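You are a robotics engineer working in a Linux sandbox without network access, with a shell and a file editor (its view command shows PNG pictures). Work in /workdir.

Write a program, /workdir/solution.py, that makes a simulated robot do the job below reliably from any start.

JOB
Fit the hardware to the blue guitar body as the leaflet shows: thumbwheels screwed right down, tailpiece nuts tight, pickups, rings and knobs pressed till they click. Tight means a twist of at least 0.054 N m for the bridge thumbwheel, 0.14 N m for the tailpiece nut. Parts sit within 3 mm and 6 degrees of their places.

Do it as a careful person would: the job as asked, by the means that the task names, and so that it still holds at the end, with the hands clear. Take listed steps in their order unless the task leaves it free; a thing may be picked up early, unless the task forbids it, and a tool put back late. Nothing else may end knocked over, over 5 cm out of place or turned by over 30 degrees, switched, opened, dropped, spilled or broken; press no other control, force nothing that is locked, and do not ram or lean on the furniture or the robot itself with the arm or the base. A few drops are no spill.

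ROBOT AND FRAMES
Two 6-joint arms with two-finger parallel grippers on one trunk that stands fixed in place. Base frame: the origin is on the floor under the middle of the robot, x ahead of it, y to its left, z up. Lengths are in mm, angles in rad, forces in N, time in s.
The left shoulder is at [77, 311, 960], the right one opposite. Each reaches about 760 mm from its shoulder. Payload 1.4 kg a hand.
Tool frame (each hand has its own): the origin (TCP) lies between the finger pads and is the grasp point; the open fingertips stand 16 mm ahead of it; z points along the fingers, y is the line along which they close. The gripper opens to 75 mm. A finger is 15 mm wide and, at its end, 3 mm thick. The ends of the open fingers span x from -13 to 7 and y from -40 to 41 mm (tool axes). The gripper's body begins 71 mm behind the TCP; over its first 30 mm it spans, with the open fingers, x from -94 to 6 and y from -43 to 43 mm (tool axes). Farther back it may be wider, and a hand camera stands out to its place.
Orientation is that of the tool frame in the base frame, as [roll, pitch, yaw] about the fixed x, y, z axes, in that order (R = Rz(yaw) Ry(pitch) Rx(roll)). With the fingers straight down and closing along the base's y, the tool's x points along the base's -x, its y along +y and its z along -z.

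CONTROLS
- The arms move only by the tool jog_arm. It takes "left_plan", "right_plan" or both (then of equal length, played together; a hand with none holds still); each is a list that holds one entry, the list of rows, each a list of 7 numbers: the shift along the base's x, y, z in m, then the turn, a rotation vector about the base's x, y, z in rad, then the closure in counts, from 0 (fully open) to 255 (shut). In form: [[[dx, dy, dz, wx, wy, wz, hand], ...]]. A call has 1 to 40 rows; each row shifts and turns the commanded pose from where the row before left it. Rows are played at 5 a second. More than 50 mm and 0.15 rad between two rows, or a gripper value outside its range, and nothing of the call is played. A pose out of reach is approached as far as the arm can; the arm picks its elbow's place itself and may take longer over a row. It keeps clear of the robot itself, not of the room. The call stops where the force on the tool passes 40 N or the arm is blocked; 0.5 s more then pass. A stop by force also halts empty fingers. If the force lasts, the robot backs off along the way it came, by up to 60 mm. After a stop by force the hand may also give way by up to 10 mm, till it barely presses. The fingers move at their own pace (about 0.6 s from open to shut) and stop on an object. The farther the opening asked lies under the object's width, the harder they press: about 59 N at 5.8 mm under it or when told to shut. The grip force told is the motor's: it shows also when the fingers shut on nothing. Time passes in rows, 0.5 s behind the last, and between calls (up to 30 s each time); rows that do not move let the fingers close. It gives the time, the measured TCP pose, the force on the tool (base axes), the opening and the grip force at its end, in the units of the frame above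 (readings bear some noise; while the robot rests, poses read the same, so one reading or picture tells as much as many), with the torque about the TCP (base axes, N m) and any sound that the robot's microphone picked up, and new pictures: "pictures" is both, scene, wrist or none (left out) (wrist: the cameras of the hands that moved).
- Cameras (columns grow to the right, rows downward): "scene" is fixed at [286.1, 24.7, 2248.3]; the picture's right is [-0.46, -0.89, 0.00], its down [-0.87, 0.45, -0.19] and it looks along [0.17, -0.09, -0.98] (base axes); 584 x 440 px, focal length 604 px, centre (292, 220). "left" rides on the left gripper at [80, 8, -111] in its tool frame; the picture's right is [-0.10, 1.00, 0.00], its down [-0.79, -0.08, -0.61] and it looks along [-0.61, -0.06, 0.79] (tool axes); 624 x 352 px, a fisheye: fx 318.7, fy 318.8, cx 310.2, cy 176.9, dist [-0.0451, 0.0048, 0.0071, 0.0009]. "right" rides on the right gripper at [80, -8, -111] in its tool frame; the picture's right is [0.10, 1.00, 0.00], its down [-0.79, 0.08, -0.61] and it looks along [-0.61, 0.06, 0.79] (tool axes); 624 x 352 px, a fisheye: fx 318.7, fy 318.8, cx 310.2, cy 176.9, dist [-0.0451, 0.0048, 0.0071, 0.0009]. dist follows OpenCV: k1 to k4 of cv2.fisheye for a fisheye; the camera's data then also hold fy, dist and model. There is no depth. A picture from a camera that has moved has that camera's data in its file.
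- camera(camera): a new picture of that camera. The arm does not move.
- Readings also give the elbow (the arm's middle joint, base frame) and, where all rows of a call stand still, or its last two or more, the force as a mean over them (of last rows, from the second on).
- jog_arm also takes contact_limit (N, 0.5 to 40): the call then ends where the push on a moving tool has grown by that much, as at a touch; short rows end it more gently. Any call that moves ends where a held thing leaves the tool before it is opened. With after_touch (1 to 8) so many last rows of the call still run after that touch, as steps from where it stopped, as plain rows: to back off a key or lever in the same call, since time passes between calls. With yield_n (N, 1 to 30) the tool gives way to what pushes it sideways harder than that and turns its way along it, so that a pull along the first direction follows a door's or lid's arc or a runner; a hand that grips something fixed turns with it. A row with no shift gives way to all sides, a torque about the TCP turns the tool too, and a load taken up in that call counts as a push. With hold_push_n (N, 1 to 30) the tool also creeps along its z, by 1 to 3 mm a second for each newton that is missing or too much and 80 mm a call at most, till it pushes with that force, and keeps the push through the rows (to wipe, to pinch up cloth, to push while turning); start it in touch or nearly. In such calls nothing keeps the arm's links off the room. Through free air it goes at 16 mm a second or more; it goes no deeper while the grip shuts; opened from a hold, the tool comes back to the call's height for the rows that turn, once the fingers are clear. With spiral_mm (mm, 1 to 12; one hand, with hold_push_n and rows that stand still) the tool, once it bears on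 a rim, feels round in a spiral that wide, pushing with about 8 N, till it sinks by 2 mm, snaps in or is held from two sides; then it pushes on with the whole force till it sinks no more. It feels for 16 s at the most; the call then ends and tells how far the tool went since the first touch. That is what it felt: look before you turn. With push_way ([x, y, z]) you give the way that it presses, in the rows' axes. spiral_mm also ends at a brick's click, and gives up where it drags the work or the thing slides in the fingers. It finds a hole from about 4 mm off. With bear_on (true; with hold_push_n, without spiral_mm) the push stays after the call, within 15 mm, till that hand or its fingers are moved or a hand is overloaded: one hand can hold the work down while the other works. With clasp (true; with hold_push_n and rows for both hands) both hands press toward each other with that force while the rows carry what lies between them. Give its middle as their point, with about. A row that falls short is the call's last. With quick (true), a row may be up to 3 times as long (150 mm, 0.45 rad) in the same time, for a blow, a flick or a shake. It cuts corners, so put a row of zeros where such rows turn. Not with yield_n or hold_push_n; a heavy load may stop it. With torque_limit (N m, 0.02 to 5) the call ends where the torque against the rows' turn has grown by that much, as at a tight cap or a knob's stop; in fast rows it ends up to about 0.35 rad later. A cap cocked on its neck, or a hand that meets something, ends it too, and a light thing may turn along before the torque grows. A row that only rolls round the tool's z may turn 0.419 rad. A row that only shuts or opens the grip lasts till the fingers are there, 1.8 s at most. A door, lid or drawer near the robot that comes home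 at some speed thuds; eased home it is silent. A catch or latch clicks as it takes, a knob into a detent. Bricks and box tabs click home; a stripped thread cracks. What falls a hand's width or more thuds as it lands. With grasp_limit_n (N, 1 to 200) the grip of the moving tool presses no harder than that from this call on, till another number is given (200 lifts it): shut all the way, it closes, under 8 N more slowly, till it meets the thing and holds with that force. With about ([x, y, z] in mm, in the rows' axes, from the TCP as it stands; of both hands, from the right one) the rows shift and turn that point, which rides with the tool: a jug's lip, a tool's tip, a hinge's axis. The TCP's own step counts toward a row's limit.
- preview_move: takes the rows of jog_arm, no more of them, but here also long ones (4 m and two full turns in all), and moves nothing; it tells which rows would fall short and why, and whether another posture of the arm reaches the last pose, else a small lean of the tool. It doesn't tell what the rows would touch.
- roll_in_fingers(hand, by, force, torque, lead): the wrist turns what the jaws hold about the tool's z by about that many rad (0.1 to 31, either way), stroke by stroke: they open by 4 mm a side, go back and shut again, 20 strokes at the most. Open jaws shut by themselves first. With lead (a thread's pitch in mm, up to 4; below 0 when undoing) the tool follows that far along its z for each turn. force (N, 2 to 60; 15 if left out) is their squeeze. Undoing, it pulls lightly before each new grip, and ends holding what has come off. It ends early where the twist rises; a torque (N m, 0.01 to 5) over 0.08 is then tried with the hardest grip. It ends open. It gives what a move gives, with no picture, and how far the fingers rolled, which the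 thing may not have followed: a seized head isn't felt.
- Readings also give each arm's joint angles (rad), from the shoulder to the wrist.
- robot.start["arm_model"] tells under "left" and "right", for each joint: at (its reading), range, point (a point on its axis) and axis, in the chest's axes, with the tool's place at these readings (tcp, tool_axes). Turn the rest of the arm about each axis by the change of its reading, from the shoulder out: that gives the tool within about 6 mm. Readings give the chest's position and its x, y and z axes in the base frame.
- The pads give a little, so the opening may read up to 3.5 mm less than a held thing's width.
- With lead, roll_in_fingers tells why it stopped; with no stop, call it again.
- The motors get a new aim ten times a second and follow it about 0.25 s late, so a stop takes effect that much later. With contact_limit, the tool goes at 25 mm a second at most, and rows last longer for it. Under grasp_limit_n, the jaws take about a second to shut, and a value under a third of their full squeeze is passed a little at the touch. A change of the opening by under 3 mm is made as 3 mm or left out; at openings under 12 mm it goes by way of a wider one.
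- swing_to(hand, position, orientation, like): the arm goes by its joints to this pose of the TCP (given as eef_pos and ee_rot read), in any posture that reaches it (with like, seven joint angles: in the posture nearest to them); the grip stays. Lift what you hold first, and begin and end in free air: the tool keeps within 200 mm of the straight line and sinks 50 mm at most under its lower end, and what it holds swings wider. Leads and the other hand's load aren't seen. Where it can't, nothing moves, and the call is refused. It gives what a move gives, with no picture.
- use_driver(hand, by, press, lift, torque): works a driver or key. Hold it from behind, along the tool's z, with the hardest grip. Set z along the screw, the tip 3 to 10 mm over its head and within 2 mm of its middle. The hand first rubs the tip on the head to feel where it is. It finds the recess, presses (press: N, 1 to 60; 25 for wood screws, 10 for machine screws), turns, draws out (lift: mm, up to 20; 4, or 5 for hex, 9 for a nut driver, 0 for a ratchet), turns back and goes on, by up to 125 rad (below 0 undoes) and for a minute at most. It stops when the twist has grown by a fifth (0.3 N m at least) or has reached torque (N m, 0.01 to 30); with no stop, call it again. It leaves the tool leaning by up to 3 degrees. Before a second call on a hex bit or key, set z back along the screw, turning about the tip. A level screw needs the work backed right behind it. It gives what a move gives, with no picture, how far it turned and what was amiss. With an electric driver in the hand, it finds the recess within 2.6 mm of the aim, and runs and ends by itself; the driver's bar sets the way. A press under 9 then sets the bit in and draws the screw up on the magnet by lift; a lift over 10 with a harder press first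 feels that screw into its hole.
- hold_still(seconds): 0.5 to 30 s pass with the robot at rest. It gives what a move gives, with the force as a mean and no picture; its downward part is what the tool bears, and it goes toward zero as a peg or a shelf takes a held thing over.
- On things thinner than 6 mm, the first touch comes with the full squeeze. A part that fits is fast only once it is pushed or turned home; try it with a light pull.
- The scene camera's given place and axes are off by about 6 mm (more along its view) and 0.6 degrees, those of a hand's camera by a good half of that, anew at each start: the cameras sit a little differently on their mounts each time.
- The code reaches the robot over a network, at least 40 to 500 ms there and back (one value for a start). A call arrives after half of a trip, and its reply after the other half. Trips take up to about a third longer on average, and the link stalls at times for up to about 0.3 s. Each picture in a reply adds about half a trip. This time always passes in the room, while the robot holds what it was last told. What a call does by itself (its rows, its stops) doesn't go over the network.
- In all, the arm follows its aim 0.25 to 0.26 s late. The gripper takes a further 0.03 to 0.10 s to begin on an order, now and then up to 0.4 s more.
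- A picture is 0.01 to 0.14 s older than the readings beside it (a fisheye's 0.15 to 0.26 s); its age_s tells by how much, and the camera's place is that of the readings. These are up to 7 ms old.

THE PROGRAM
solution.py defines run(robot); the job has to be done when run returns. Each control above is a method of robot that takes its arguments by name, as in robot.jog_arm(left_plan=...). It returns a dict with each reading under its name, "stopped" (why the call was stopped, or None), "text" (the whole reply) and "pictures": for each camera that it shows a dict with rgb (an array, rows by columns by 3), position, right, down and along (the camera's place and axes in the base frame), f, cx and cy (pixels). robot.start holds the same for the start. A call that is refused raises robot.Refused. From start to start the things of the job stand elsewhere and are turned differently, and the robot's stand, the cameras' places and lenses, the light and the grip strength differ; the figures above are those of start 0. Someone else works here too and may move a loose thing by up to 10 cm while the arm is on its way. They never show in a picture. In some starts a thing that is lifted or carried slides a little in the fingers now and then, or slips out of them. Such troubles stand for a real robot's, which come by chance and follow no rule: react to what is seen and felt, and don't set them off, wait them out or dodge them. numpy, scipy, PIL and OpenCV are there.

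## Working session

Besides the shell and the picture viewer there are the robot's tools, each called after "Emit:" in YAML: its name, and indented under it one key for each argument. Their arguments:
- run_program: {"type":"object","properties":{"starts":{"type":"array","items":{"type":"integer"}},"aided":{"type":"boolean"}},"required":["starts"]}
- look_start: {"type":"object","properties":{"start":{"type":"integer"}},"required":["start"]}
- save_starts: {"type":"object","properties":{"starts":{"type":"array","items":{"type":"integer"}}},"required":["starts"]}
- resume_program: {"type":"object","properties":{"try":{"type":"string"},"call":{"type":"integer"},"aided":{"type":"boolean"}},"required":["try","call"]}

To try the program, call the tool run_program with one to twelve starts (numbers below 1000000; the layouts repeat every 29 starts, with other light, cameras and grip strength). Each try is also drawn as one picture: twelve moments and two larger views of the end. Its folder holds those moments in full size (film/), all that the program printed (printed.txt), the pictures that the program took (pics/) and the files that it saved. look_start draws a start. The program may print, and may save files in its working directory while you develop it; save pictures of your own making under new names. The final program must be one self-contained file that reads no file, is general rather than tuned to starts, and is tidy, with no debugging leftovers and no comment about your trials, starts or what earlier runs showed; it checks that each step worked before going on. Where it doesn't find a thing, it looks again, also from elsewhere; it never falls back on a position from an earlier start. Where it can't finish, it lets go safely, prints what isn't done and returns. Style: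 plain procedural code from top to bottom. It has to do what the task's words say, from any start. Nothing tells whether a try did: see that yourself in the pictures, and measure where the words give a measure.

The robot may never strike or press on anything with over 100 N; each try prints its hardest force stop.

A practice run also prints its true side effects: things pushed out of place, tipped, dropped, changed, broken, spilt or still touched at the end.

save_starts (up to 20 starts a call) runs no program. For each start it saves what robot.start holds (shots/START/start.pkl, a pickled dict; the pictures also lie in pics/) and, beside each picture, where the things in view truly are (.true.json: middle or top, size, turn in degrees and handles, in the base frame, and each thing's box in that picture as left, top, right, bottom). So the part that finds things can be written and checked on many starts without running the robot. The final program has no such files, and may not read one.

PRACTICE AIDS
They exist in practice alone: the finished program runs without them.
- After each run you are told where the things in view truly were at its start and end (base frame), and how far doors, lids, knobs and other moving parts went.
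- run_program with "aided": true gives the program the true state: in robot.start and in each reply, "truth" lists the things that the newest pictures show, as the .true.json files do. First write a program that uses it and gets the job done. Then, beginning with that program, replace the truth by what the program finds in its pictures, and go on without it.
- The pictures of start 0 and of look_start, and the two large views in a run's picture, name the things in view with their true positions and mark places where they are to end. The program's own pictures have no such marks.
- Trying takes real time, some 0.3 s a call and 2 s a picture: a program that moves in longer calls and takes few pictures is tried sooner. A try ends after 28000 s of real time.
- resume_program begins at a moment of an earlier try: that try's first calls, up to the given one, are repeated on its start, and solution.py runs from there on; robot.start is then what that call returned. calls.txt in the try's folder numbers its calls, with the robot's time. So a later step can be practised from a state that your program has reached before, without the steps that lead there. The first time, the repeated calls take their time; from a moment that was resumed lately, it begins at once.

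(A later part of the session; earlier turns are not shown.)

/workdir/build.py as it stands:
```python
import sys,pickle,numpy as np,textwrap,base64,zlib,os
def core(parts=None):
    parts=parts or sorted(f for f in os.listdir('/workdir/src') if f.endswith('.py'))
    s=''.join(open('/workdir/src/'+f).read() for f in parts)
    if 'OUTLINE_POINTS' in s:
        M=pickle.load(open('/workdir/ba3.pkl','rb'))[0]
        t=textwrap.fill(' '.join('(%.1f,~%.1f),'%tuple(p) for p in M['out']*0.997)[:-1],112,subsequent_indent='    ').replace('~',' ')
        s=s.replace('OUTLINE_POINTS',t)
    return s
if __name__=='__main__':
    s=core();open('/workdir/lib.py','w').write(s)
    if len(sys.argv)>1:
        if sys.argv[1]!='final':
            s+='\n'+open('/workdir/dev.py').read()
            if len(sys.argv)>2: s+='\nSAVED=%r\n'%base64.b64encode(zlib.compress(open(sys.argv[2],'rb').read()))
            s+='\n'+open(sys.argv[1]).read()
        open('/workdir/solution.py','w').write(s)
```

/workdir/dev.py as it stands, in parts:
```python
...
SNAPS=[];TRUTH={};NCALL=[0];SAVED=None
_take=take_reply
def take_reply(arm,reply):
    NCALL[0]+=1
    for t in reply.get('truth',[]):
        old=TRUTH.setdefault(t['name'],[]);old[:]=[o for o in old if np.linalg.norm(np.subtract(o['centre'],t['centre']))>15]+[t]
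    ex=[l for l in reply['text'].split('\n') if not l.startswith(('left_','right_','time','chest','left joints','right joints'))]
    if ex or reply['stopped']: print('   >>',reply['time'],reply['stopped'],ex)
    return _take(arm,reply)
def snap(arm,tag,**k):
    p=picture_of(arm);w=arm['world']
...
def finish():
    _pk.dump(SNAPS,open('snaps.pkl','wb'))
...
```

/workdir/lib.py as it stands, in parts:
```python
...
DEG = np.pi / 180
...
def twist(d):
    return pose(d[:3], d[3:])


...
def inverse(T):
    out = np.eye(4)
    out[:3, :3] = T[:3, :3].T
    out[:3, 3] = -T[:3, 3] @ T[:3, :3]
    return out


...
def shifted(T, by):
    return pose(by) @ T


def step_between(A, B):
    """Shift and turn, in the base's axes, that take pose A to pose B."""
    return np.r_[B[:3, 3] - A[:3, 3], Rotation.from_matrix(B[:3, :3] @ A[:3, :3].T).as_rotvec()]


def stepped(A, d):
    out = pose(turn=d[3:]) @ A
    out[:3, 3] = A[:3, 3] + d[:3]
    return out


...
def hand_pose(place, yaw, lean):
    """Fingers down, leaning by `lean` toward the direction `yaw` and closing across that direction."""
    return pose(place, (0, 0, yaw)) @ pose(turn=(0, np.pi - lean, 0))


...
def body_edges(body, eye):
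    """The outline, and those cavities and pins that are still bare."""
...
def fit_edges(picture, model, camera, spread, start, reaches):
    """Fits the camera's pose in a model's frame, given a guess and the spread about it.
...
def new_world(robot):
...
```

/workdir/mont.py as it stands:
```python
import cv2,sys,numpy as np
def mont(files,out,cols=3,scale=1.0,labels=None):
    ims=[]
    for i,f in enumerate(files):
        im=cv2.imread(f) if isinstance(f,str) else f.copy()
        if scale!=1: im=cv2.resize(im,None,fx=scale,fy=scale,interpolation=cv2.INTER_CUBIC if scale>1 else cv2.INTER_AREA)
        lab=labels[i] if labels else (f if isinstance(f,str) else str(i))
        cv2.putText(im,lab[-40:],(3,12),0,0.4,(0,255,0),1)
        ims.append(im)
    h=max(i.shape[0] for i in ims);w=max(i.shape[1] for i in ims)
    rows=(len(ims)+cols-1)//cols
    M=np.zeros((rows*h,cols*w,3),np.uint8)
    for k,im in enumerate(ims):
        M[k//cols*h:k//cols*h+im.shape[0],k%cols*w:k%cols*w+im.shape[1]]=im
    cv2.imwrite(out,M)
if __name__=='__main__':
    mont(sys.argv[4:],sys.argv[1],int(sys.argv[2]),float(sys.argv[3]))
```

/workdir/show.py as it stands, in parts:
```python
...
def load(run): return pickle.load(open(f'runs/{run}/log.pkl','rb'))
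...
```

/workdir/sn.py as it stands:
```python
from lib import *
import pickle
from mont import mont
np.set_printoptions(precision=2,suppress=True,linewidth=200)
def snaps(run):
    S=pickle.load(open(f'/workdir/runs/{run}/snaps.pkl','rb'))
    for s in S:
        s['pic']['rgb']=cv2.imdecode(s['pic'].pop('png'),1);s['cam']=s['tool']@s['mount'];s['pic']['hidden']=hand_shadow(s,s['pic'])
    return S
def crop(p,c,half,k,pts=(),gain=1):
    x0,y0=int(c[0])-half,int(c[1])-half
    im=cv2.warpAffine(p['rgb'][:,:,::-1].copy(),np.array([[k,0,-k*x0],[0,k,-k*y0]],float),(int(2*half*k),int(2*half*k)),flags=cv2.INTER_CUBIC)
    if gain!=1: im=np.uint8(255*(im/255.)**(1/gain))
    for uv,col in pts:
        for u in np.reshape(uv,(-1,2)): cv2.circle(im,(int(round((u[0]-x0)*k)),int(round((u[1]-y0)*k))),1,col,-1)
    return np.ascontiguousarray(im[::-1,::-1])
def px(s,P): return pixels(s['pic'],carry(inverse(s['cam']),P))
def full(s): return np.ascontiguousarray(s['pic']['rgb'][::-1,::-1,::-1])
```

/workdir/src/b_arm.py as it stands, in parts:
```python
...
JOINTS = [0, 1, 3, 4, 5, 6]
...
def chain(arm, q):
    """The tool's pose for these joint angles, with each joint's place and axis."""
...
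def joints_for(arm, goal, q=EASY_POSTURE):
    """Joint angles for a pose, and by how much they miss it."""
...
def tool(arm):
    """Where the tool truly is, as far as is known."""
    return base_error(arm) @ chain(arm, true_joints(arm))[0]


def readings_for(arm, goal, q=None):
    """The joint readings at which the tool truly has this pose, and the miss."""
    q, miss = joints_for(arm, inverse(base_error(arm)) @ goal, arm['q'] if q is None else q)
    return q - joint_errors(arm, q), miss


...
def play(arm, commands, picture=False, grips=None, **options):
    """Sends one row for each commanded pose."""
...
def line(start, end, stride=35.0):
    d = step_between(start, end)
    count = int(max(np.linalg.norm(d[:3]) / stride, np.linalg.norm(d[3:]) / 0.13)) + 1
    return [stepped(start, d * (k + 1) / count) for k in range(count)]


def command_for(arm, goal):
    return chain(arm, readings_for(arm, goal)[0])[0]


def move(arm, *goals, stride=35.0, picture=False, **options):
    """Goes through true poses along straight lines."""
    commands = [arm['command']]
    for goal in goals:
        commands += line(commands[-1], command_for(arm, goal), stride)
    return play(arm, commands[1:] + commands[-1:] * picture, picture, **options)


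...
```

View /workdir/v/a.png

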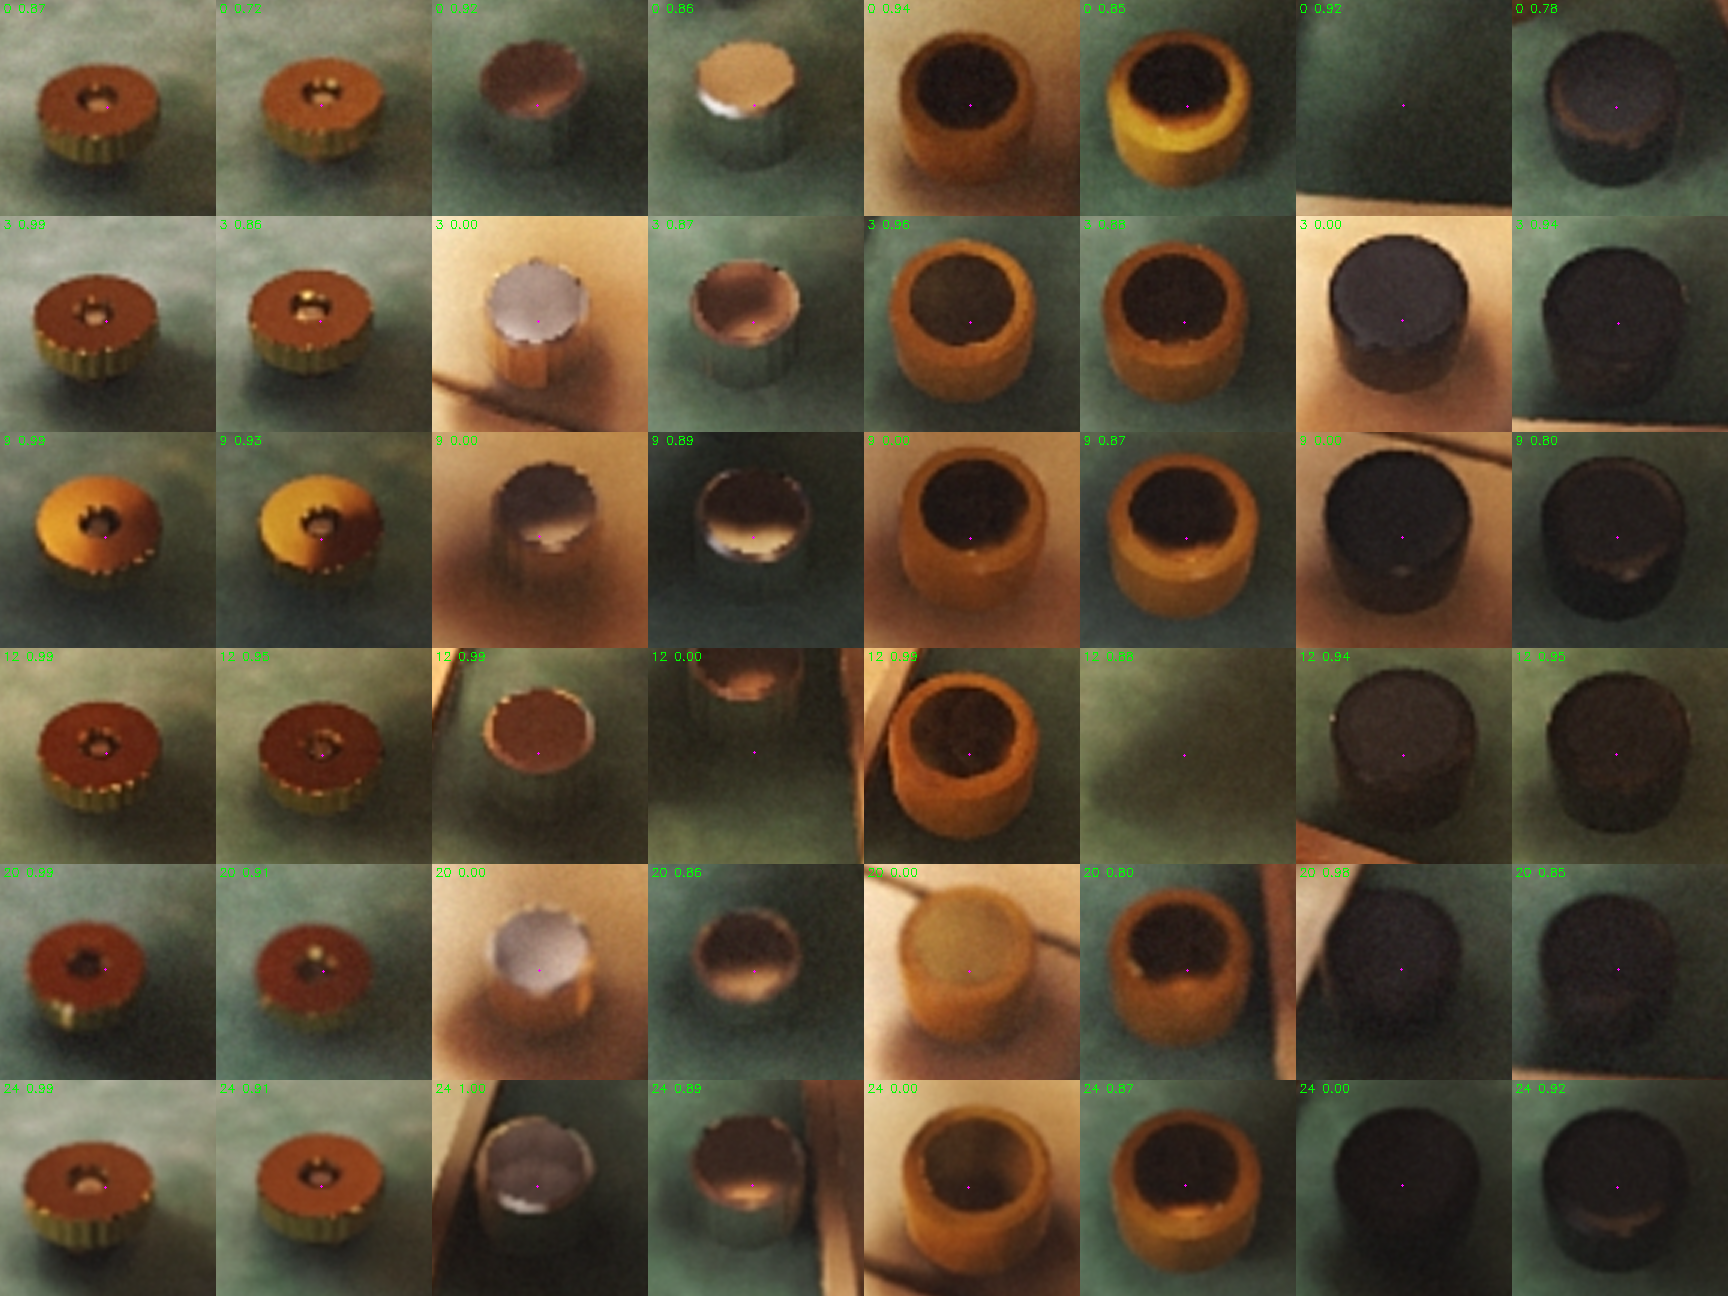

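```bash
cd /workdir; python3 - <<'EOF'
from sn import *
ims=[];lab=[]
for st in(0,3,9,12,20,24):
    S=snaps(f'009_start{st}');S=[s for s in S if s['hand']=='right' and s['tag']!='over'][1::2]
    for s in S[:5]: ims.append(crop(s['pic'],px(s,s['est']),100,1.6,[(px(s,s['est']),(255,0,255))]));lab.append(f"{st} {s['share']:.2f}")
mont(ims[:20],'v/a.png',5,1,lab)
ims=[];lab=[]
for st in(3,24):
    S=snaps(f'009_start{st}');S=[s for s in S if s['tag']=='over']
    ims+=[full(s) for s in S[:3]+S[4:7]]
mont(ims,'v/b.png',3,1)
EOF
```

```text
(no output)
```

View /workdir/v/a.png

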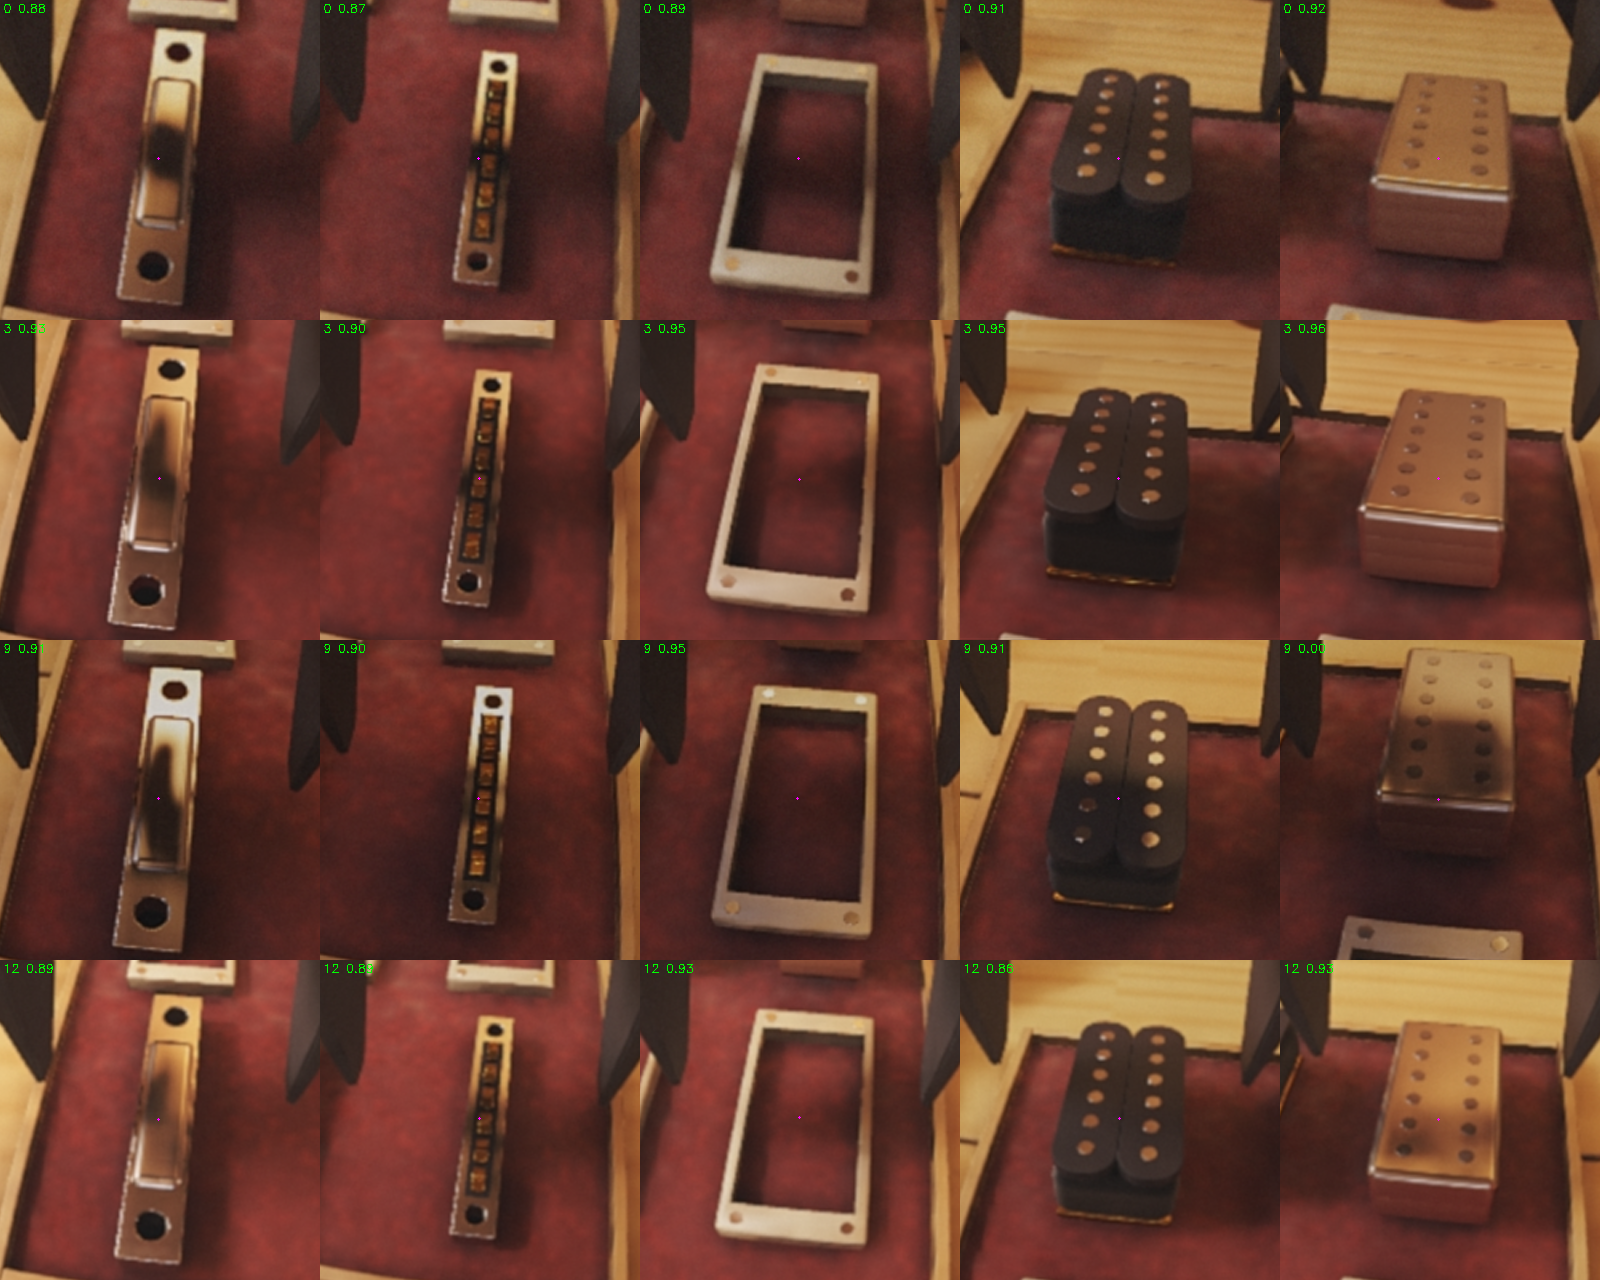

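View /workdir/v/b.png

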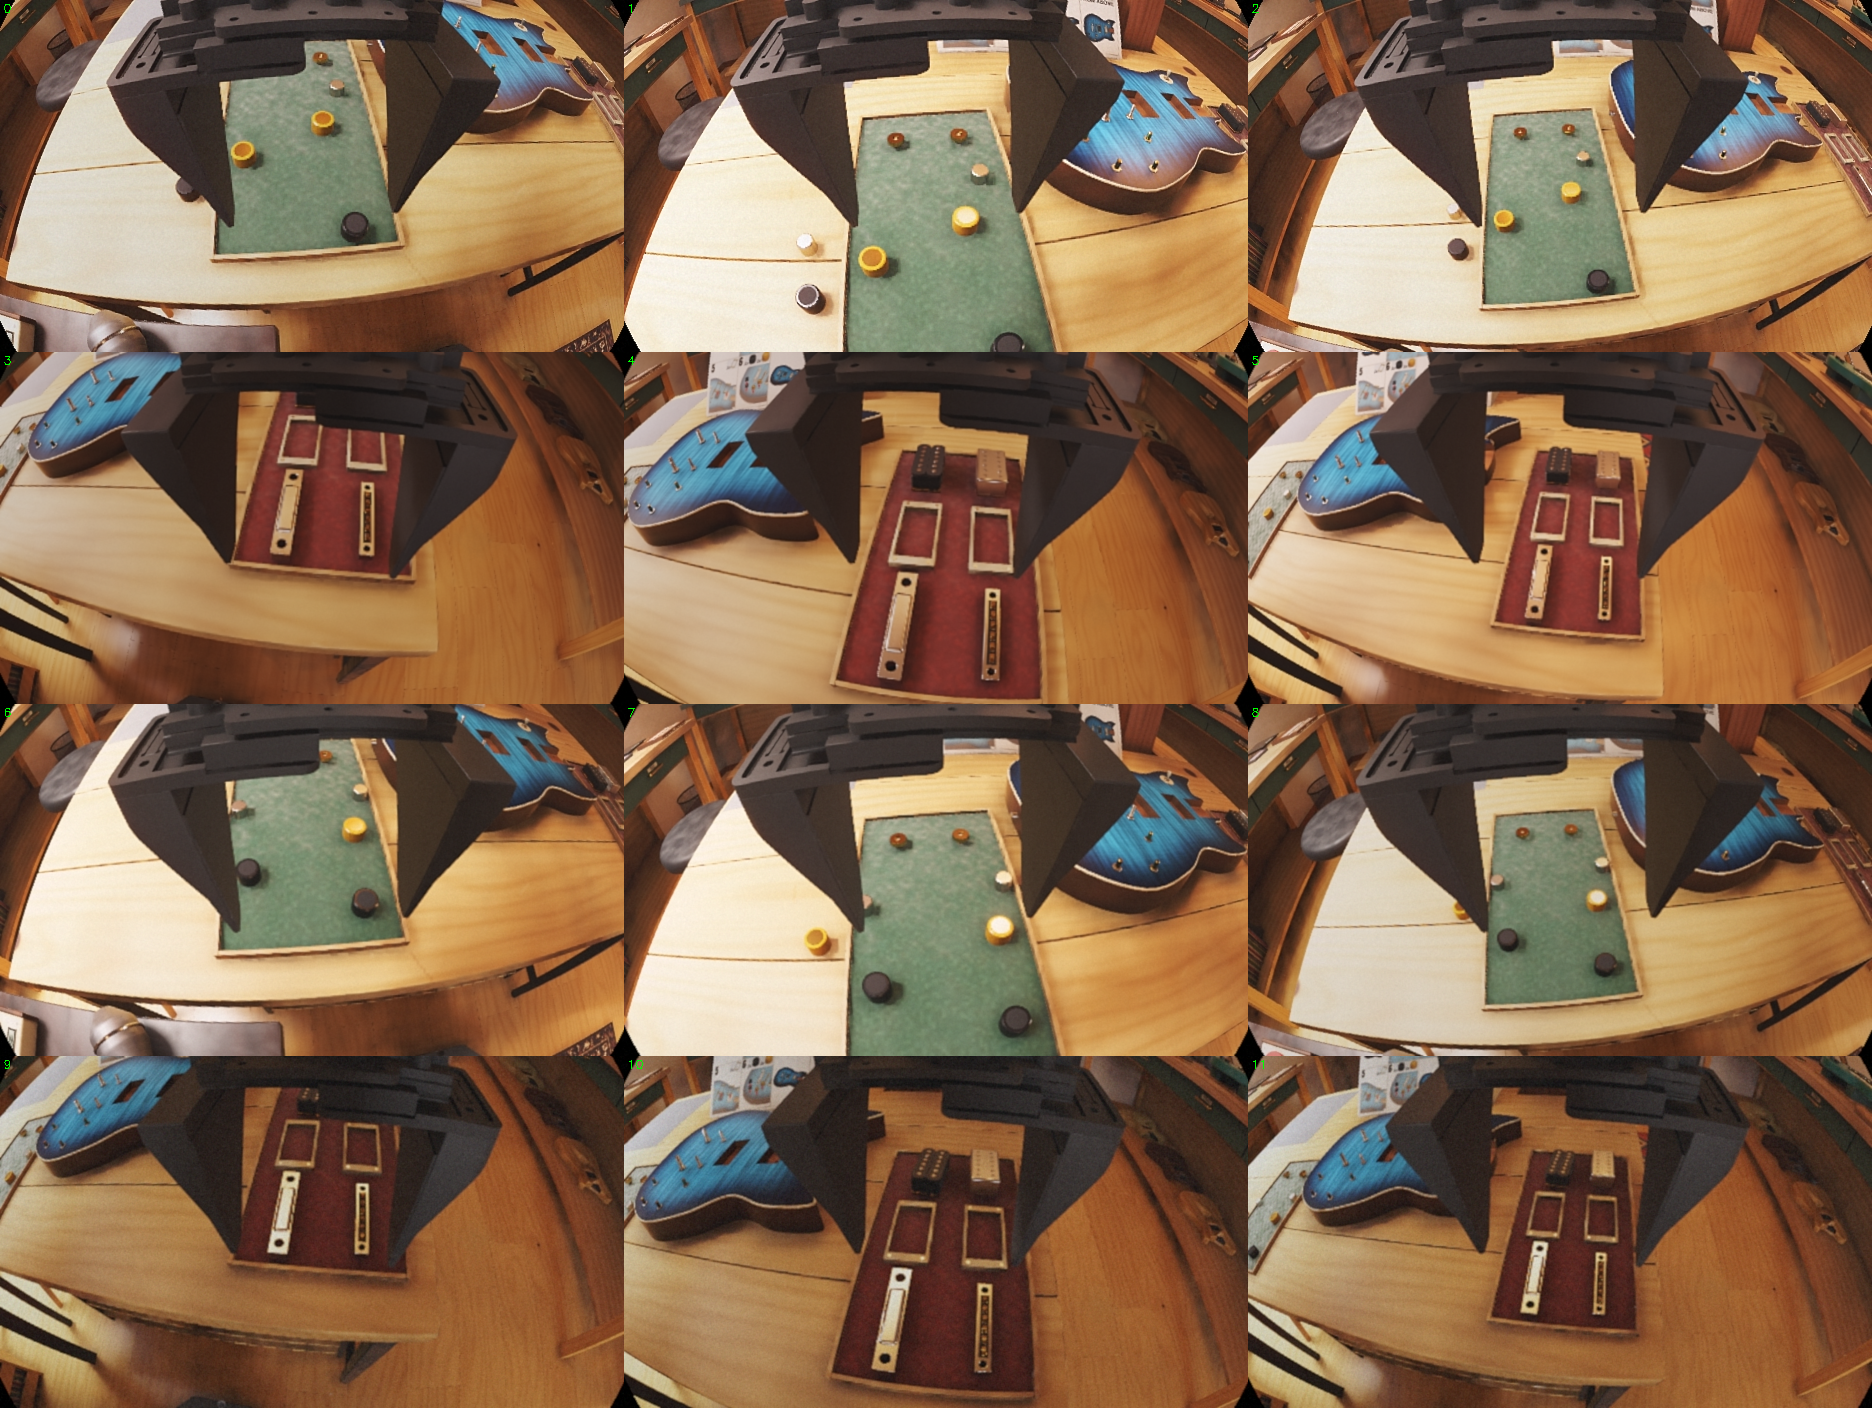

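```bash
cd /workdir; python3 - <<'EOF'
from sn import *
import types
for st in (9,20):
  S=snaps(f'009_start{st}');arm=new_world(types.SimpleNamespace(start=pickle.load(open(f'shots/{st}/start.pkl','rb'))))['right']
  for s in S[-6:]:
    print(s['tag'],s['time'],s['est'],s['tool'][:3,3],np.degrees(np.arccos(-s['tool'][2,2])),joints_for(arm,s['tool'])[0],s['share'],s['true']['centre'])
S=snaps('009_start9')
mont([full(s) for s in S[-4:]],'v/a.png',2,1.2)
EOF
```

```text
pickup ring 133.6 [ 471.5  -391.2   749.91] [ 470.69 -394.07  832.49] 0.6714502370583805 [-0.2   0.84  1.22  1.07  1.57 -0.2 ] 0.9539976572926965 [480.0, -382.0, 750.0]
pickup ring 134.9 [ 471.5  -391.2   749.91] [ 470.78 -394.08  789.66] 0.6062014157101885 [-0.2   0.9   1.29  0.94  1.57 -0.2 ] 0.9538192115596864 [480.0, -382.0, 750.0]
black bridge pickup 137.6 [ 577.09 -311.96  759.89] [ 572.42 -315.38  845.96] 15.20799353399153 [-0.03  0.99  0.89  1.    1.56 -0.03] 0.9021814228274522 [586.0, -303.0, 760.0]
black bridge pickup 138.9 [ 577.09 -311.96  759.89] [ 575.94 -315.07  801.88] 14.527174626086504 [-0.03  1.06  0.93  0.9   1.56 -0.03] 0.913786712955984 [586.0, -303.0, 760.0]
silver neck pickup 141.4 [ 576.5  -392.01  759.89] [ 572.5  -393.03  847.57] 15.075897123218887 [-0.18  1.05  0.77  1.07  1.53 -0.16] 0.9514893826554239 [585.0, -383.0, 760.0]
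silver neck pickup 142.7 [ 576.5  -392.01  759.89] [ 571.2  -392.69  796.42] 13.801309288880896 [-0.18  1.1   0.86  0.94  1.53 -0.17] 0 [585.0, -383.0, 760.0]
pickup ring 163.2 [ 499.07 -328.48  749.84] [ 501.9  -330.46  837.91] 0.9867396763193657 [-0.06  0.94  1.02  1.17  1.57 -0.06] 0.9736740069871022 [493.0, -330.0, 750.0]
pickup ring 164.8 [ 499.07 -328.48  749.84] [ 497.59 -330.    792.69] 0.40511686417353976 [-0.06  0.98  1.12  1.03  1.57 -0.06] 0.9685716845597598 [493.0, -330.0, 750.0]
black bridge pickup 168.2 [ 604.22 -248.55  759.8 ] [ 597.99 -250.89  851.33] 19.863490918571326 [0.09 1.04 0.78 0.98 1.59 0.09] 0.9413337068859066 [598.0, -250.0, 760.0]
black bridge pickup 169.9 [ 604.22 -248.55  759.8 ] [ 595.24 -251.58  794.86] 17.31184114160404 [0.09 1.13 0.83 0.89 1.6  0.08] 0.9507664578165401 [598.0, -250.0, 760.0]
silver neck pickup 172.9 [ 604.64 -328.87  759.76] [ 591.71 -329.09  833.23] 16.988585967938935 [-0.05  1.08  0.77  1.    1.56 -0.05] 0.9306462331543458 [598.0, -330.0, 760.0]
silver neck pickup 174.5 [ 604.64 -328.87  759.76] [ 604.48 -329.16  798.94] 18.37701980659233 [-0.05  1.15  0.77  0.9   1.55 -0.05] 0.9400471720504553 [598.0, -330.0, 760.0]
```

View /workdir/v/a.png

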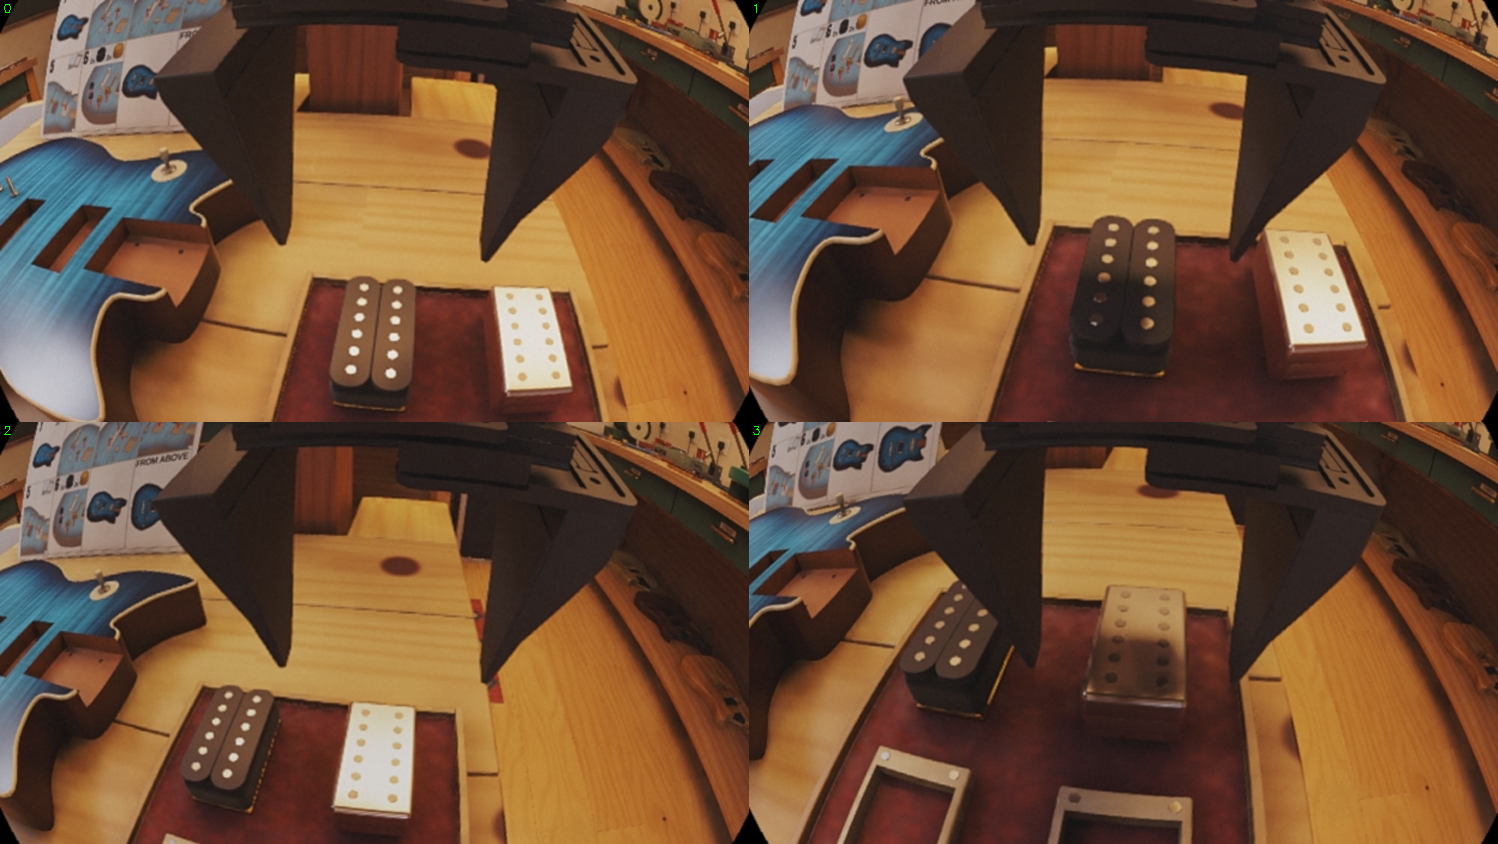

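```bash
cd /workdir; python3 - <<'EOF'
from sn import *
import types,json,glob
S=snaps('009_start9');s=S[-1]
arm=new_world(types.SimpleNamespace(start=pickle.load(open(f'shots/9/start.pkl','rb'))))['right']
body=dict(covered=[]);cam=inverse(s['body'])@s['cam'];rng=np.random.default_rng(0);R=[]
q0=joints_for(arm,s['tool'])[0]
for k in range(150):
    T=chain(arm,q0+rng.normal(size=6)*[.01,.06,.06,.12,.02,.02])[0];c=inverse(s['body'])@T@s['mount']
    d,told,m,n=fit_edges(s['pic'],lambda e:body_edges(body,e),c,np.diag([30**2]*3+[.2**2]*3),np.zeros(6),(20,14,9,6,4,3))
    R.append((m,n,s['body']@twist(d)@c@inverse(s['mount'])))
R.sort(key=lambda r:-r[0])
for m,n,T in R[:3]: print(m,n,step_between(s['tool'],T)*[1,1,1,57,57,57],joints_for(arm,T,q0)[0]-q0)
print(s['pic']['age_s'])
print(open('runs/009_start9/calls.txt').read()[-200:])
EOF
```

```text
170.3995611815157 176 [-12.     1.98 -11.54   0.39   2.52  -0.06] [0.   0.   0.04 0.   0.   0.  ]
170.38964061578451 176 [-11.99   1.99 -11.55   0.39   2.52  -0.06] [0.   0.   0.04 0.   0.   0.  ]
170.38468014833376 176 [-11.98   2.01 -11.56   0.39   2.51  -0.06] [0.   0.   0.04 0.   0.   0.  ]
0.205
107 133.6 s jog_arm
108 134.9 s jog_arm
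109 135.9 s jog_arm
110 137.6 s jog_arm
111 138.9 s jog_arm
112 139.9 s jog_arm
113 141.4 s jog_arm
114 142.7 s jog_arm
115 143.6 s jog_arm
116 146.6 s jog_arm
```

```bash
cd /workdir; python3 - <<'EOF'
s=open('dev.py').read()
s=s.replace("_take=take_reply\n","_take=take_reply\n_LOG=open('log.txt','w');_print=print\ndef print(*a): _print(*a,file=_LOG,flush=True)\n")
s=s.replace("    return _take(arm,reply)\n","""    _take(arm,reply);h=arm['hand']
    print('   .',NCALL[0],reply['time'],h[0],tool(arm)[:3,3],'lead',(joints_for(arm,arm['command'],arm['q'])[0]-arm['q'])/DEG,'F',reply.get(h+'_mean force',reply[h+'_contact_force']),reply[h+'_moment'],'w',reply[h+'_width'],reply[h+'_grip_force'])
    return reply
""")
open('dev.py','w').write(s)
EOF
cat > ex6.py <<'EOF'
def run(robot):
    try:
        world=new_world(robot);arm=world['right']
        def poll(tag,n=14):
            q0=joints_for(arm,arm['command'],arm['q'])[0]
            for k in range(n):
                r=robot.camera(camera='right') if not PV else robot.preview_move(right_plan=[[[0]*7]])
                print(tag,r['time'],(np.array(r['right_joint angles'])[JOINTS]-q0)/DEG,np.array(r['right_eef_pos'])-arm['command'][:3,3])
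        r=robot.preview_move(right_plan=[[[0]*7]]);print(r.keys(),r['text']);PV='right_eef_pos' in r
        for x,lean in((575,15),(575,28),(430,0)):
            A=hand_pose((x,-200,900),0,lean*DEG);B=shifted(A,(0,0,-55))
            move(arm,A,stride=15);play(arm,[arm['command']]*5)
            move(arm,B);poll(f'fast {x} {lean}',10)
            move(arm,A);poll('fast up',10)
            s=np.linspace(0,1,9)[1:];s=s*s*(3-2*s);c=arm['command'];d=step_between(c,command_for(arm,B))
            play(arm,[stepped(c,d*k) for k in s]);poll('smooth',6)
    except Exception: print(_tb.format_exc())
    finish()
EOF
python3 build.py ex6.py; python3 -c "import solution"
```

```text
(no output)
```

Emit:
run_program:
  starts: [9]
  aided: true

```text
start 9: the program ran to its end; ended at 8 s after 5 calls; force stops 0; side effects: none; picture: runs/010_start9/film.png
truly, at the start (base frame, mm): saddle bridge middle [369.0, -382.0, 753.0], turned -90.0 degrees; stop tailpiece middle [370.0, -302.0, 753.0], turned -90.0 degrees; silver neck pickup middle [585.0, -383.0, 760.0], turned -90.0 degrees; pickup ring middle [480.0, -382.0, 750.0], turned -90.0 degrees; black bridge pickup middle [586.0, -303.0, 760.0], turned -90.0 degrees; pickup ring middle [481.0, -302.0, 750.0], turned -90.0 degrees; bridge thumbwheel middle [583.0, 376.0, 756.0], turned -90.0 degrees; tailpiece nut middle [535.0, 465.0, 747.0], turned 55.0 degrees; gold volume knob middle [464.0, 459.0, 748.0], turned 132.0 degrees; black tone knob middle [409.0, 458.0, 748.0], turned -81.0 degrees; bridge thumbwheel middle [583.0, 300.0, 756.0], turned -90.0 degrees; tailpiece nut middle [547.0, 303.0, 753.0], turned 170.0 degrees; gold volume knob middle [443.0, 300.0, 754.0], turned -90.0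 degrees; black tone knob middle [349.0, 299.0, 754.0], turned -148.0 degrees; hand microphone middle [184.0, 469.0, 774.0], turned 94.0 degrees; cassette winder crank middle [190.0, 684.0, 792.0], turned to -0.0 degrees (shut 0.0, open 360.0)
truly, at the end (base frame, mm): saddle bridge middle [369.0, -382.0, 753.0], turned -90.0 degrees; stop tailpiece middle [370.0, -302.0, 753.0], turned -90.0 degrees; silver neck pickup middle [585.0, -383.0, 760.0], turned -90.0 degrees; pickup ring middle [480.0, -382.0, 750.0], turned -90.0 degrees; black bridge pickup middle [586.0, -303.0, 760.0], turned -90.0 degrees; pickup ring middle [481.0, -302.0, 750.0], turned -90.0 degrees; bridge thumbwheel middle [583.0, 376.0, 756.0], turned -90.0 degrees; tailpiece nut middle [535.0, 465.0, 747.0], turned 55.0 degrees; gold volume knob middle [464.0, 459.0, 748.0], turned 132.0 degrees; black tone knob middle [409.0, 458.0, 748.0], turned -81.0 degrees; bridge thumbwheel middle [583.0, 300.0, 756.0], turned -90.0 degrees; tailpiece nut middle [547.0, 303.0, 753.0], turned 170.0 degrees; gold volume knob middle [443.0, 300.0, 754.0], turned -90.0 degrees; black tone knob middle [349.0, 299.0, 754.0], turned -148.0 degrees; pickup tray middle [473.0, -342.0, 746.0], turned -90.0 degrees; hand microphone middle [184.0, 469.0, 774.0], turned 94.0 degrees
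truly, parts that move: cassette winder crank turns from 0 (shut) to 360 (open) degrees: -0 at the start, -0 to -0 on the way, -0 at the end
```

```bash
cd /workdir; cat runs/010_start9/log.txt | cut -c1-400
```

```text
dict_keys(['stopped', 'text', 'every row is in reach', 'truth', 'pictures']) every row is in reach
   . 1 4.5 r [ 521.24 -207.14  829.22] lead [-0.01  1.07 -2.45  0.16  0.56 -0.29] F [-5.4, -0.6, 1.1] [0.02, -0.01, -0.02] w 75.0 0.1
   . 2 6.1 r [ 522.44 -207.71  822.42] lead [ 0.08  0.16 -2.19  0.81  0.56 -0.26] F [3.35, 0.9, -0.99] [0.02, 0.06, -0.04] w 75.0 0.1
   . 3 7.4 r [ 576.9  -198.34  850.81] lead [-0.12  0.68 -0.02  0.26  0.15 -0.16] F [5.6, 0.5, 0.6] [0.0, 0.05, 0.06] w 75.0 0.1
Traceback (most recent call last):
  File "solution.py", line 707, in run
    move(arm,B);poll(f'fast {x} {lean}',10)
                ~~~~^^^^^^^^^^^^^^^^^^^^^^^
  File "solution.py", line 702, in poll
    print(tag,r['time'],(np.array(r['right_joint angles'])[JOINTS]-q0)/DEG,np.array(r['right_eef_pos'])-arm['command'][:3,3])
              ~^^^^^^^^
KeyError: 'time'
```

```bash
cd /workdir; cat > ex6.py <<'EOF'
def run(robot):
    try:
        world=new_world(robot);arm=world['right']
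        for x,lean in((576,16),(576,28),(430,0)):
            B=hand_pose((x,-392,810),0,lean*DEG);A=shifted(B,(-5,0,50));print('case',x,lean,readings_for(arm,A),readings_for(arm,B))
            move(arm,A,stride=15);play(arm,[arm['command']]*5)
            for k in(0,1,2,3,5):
                play(arm,line(A,B)+[B]*k);play(arm,line(B,A)+[A]*k);play(arm,[A]*4)
            s=np.linspace(0,1,9)[1:];s=s*s*(3-2*s);d=step_between(A,B);print('smooth')
            for k in(0,1,3):
                play(arm,[stepped(A,d*v) for v in s]+[B]*k);play(arm,[stepped(B,-d*v) for v in s]+[A]*k)
    except Exception: print(_tb.format_exc())
    finish()
EOF
python3 build.py ex6.py; python3 -c "import solution"
```

```text
(no output)
```

Emit:
run_program:
  starts: [9]
  aided: true

```text
start 9: the program ran to its end; ended at 122 s after 69 calls; force stops 0; side effects: none; picture: runs/011_start9/film.png
truly, at the start (base frame, mm): saddle bridge middle [369.0, -382.0, 753.0], turned -90.0 degrees; stop tailpiece middle [370.0, -302.0, 753.0], turned -90.0 degrees; silver neck pickup middle [585.0, -383.0, 760.0], turned -90.0 degrees; pickup ring middle [480.0, -382.0, 750.0], turned -90.0 degrees; black bridge pickup middle [586.0, -303.0, 760.0], turned -90.0 degrees; pickup ring middle [481.0, -302.0, 750.0], turned -90.0 degrees; bridge thumbwheel middle [583.0, 376.0, 756.0], turned -90.0 degrees; tailpiece nut middle [535.0, 465.0, 747.0], turned 55.0 degrees; gold volume knob middle [464.0, 459.0, 748.0], turned 132.0 degrees; black tone knob middle [409.0, 458.0, 748.0], turned -81.0 degrees; bridge thumbwheel middle [583.0, 300.0, 756.0], turned -90.0 degrees; tailpiece nut middle [547.0, 303.0, 753.0], turned 170.0 degrees; gold volume knob middle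 [443.0, 300.0, 754.0], turned -90.0 degrees; black tone knob middle [349.0, 299.0, 754.0], turned -148.0 degrees; hand microphone middle [184.0, 469.0, 774.0], turned 94.0 degrees; cassette winder crank middle [190.0, 684.0, 792.0], turned to -0.0 degrees (shut 0.0, open 360.0)
truly, at the end (base frame, mm): saddle bridge middle [369.0, -382.0, 753.0], turned -90.0 degrees; stop tailpiece middle [370.0, -302.0, 753.0], turned -90.0 degrees; silver neck pickup middle [585.0, -383.0, 760.0], turned -90.0 degrees; pickup ring middle [480.0, -382.0, 750.0], turned -90.0 degrees; black bridge pickup middle [586.0, -303.0, 760.0], turned -90.0 degrees; pickup ring middle [481.0, -302.0, 750.0], turned -90.0 degrees; bridge thumbwheel middle [583.0, 376.0, 756.0], turned -90.0 degrees; tailpiece nut middle [535.0, 465.0, 747.0], turned 55.0 degrees; gold volume knob middle [464.0, 459.0, 748.0], turned 132.0 degrees; black tone knob middle [409.0, 458.0, 748.0], turned -81.0 degrees; tailpiece nut middle [547.0, 303.0, 753.0], turned 170.0 degrees; gold volume knob middle [443.0, 300.0, 754.0], turned -90.0 degrees; black tone knob middle [349.0, 299.0, 754.0], turned -148.0 degrees; pickup tray middle [473.0, -342.0, 746.0], turned -90.0 degrees; hand microphone middle [184.0, 469.0, 774.0], turned 94.0 degrees; cassette winder crank middle [190.0, 684.0, 792.0], turned to -0.0 degrees (shut 0.0, open 360.0)
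truly, parts that move: cassette winder crank turns from 0 (shut) to 360 (open) degrees: -0 at the start, -0 to -0 on the way, -0 at the end
```

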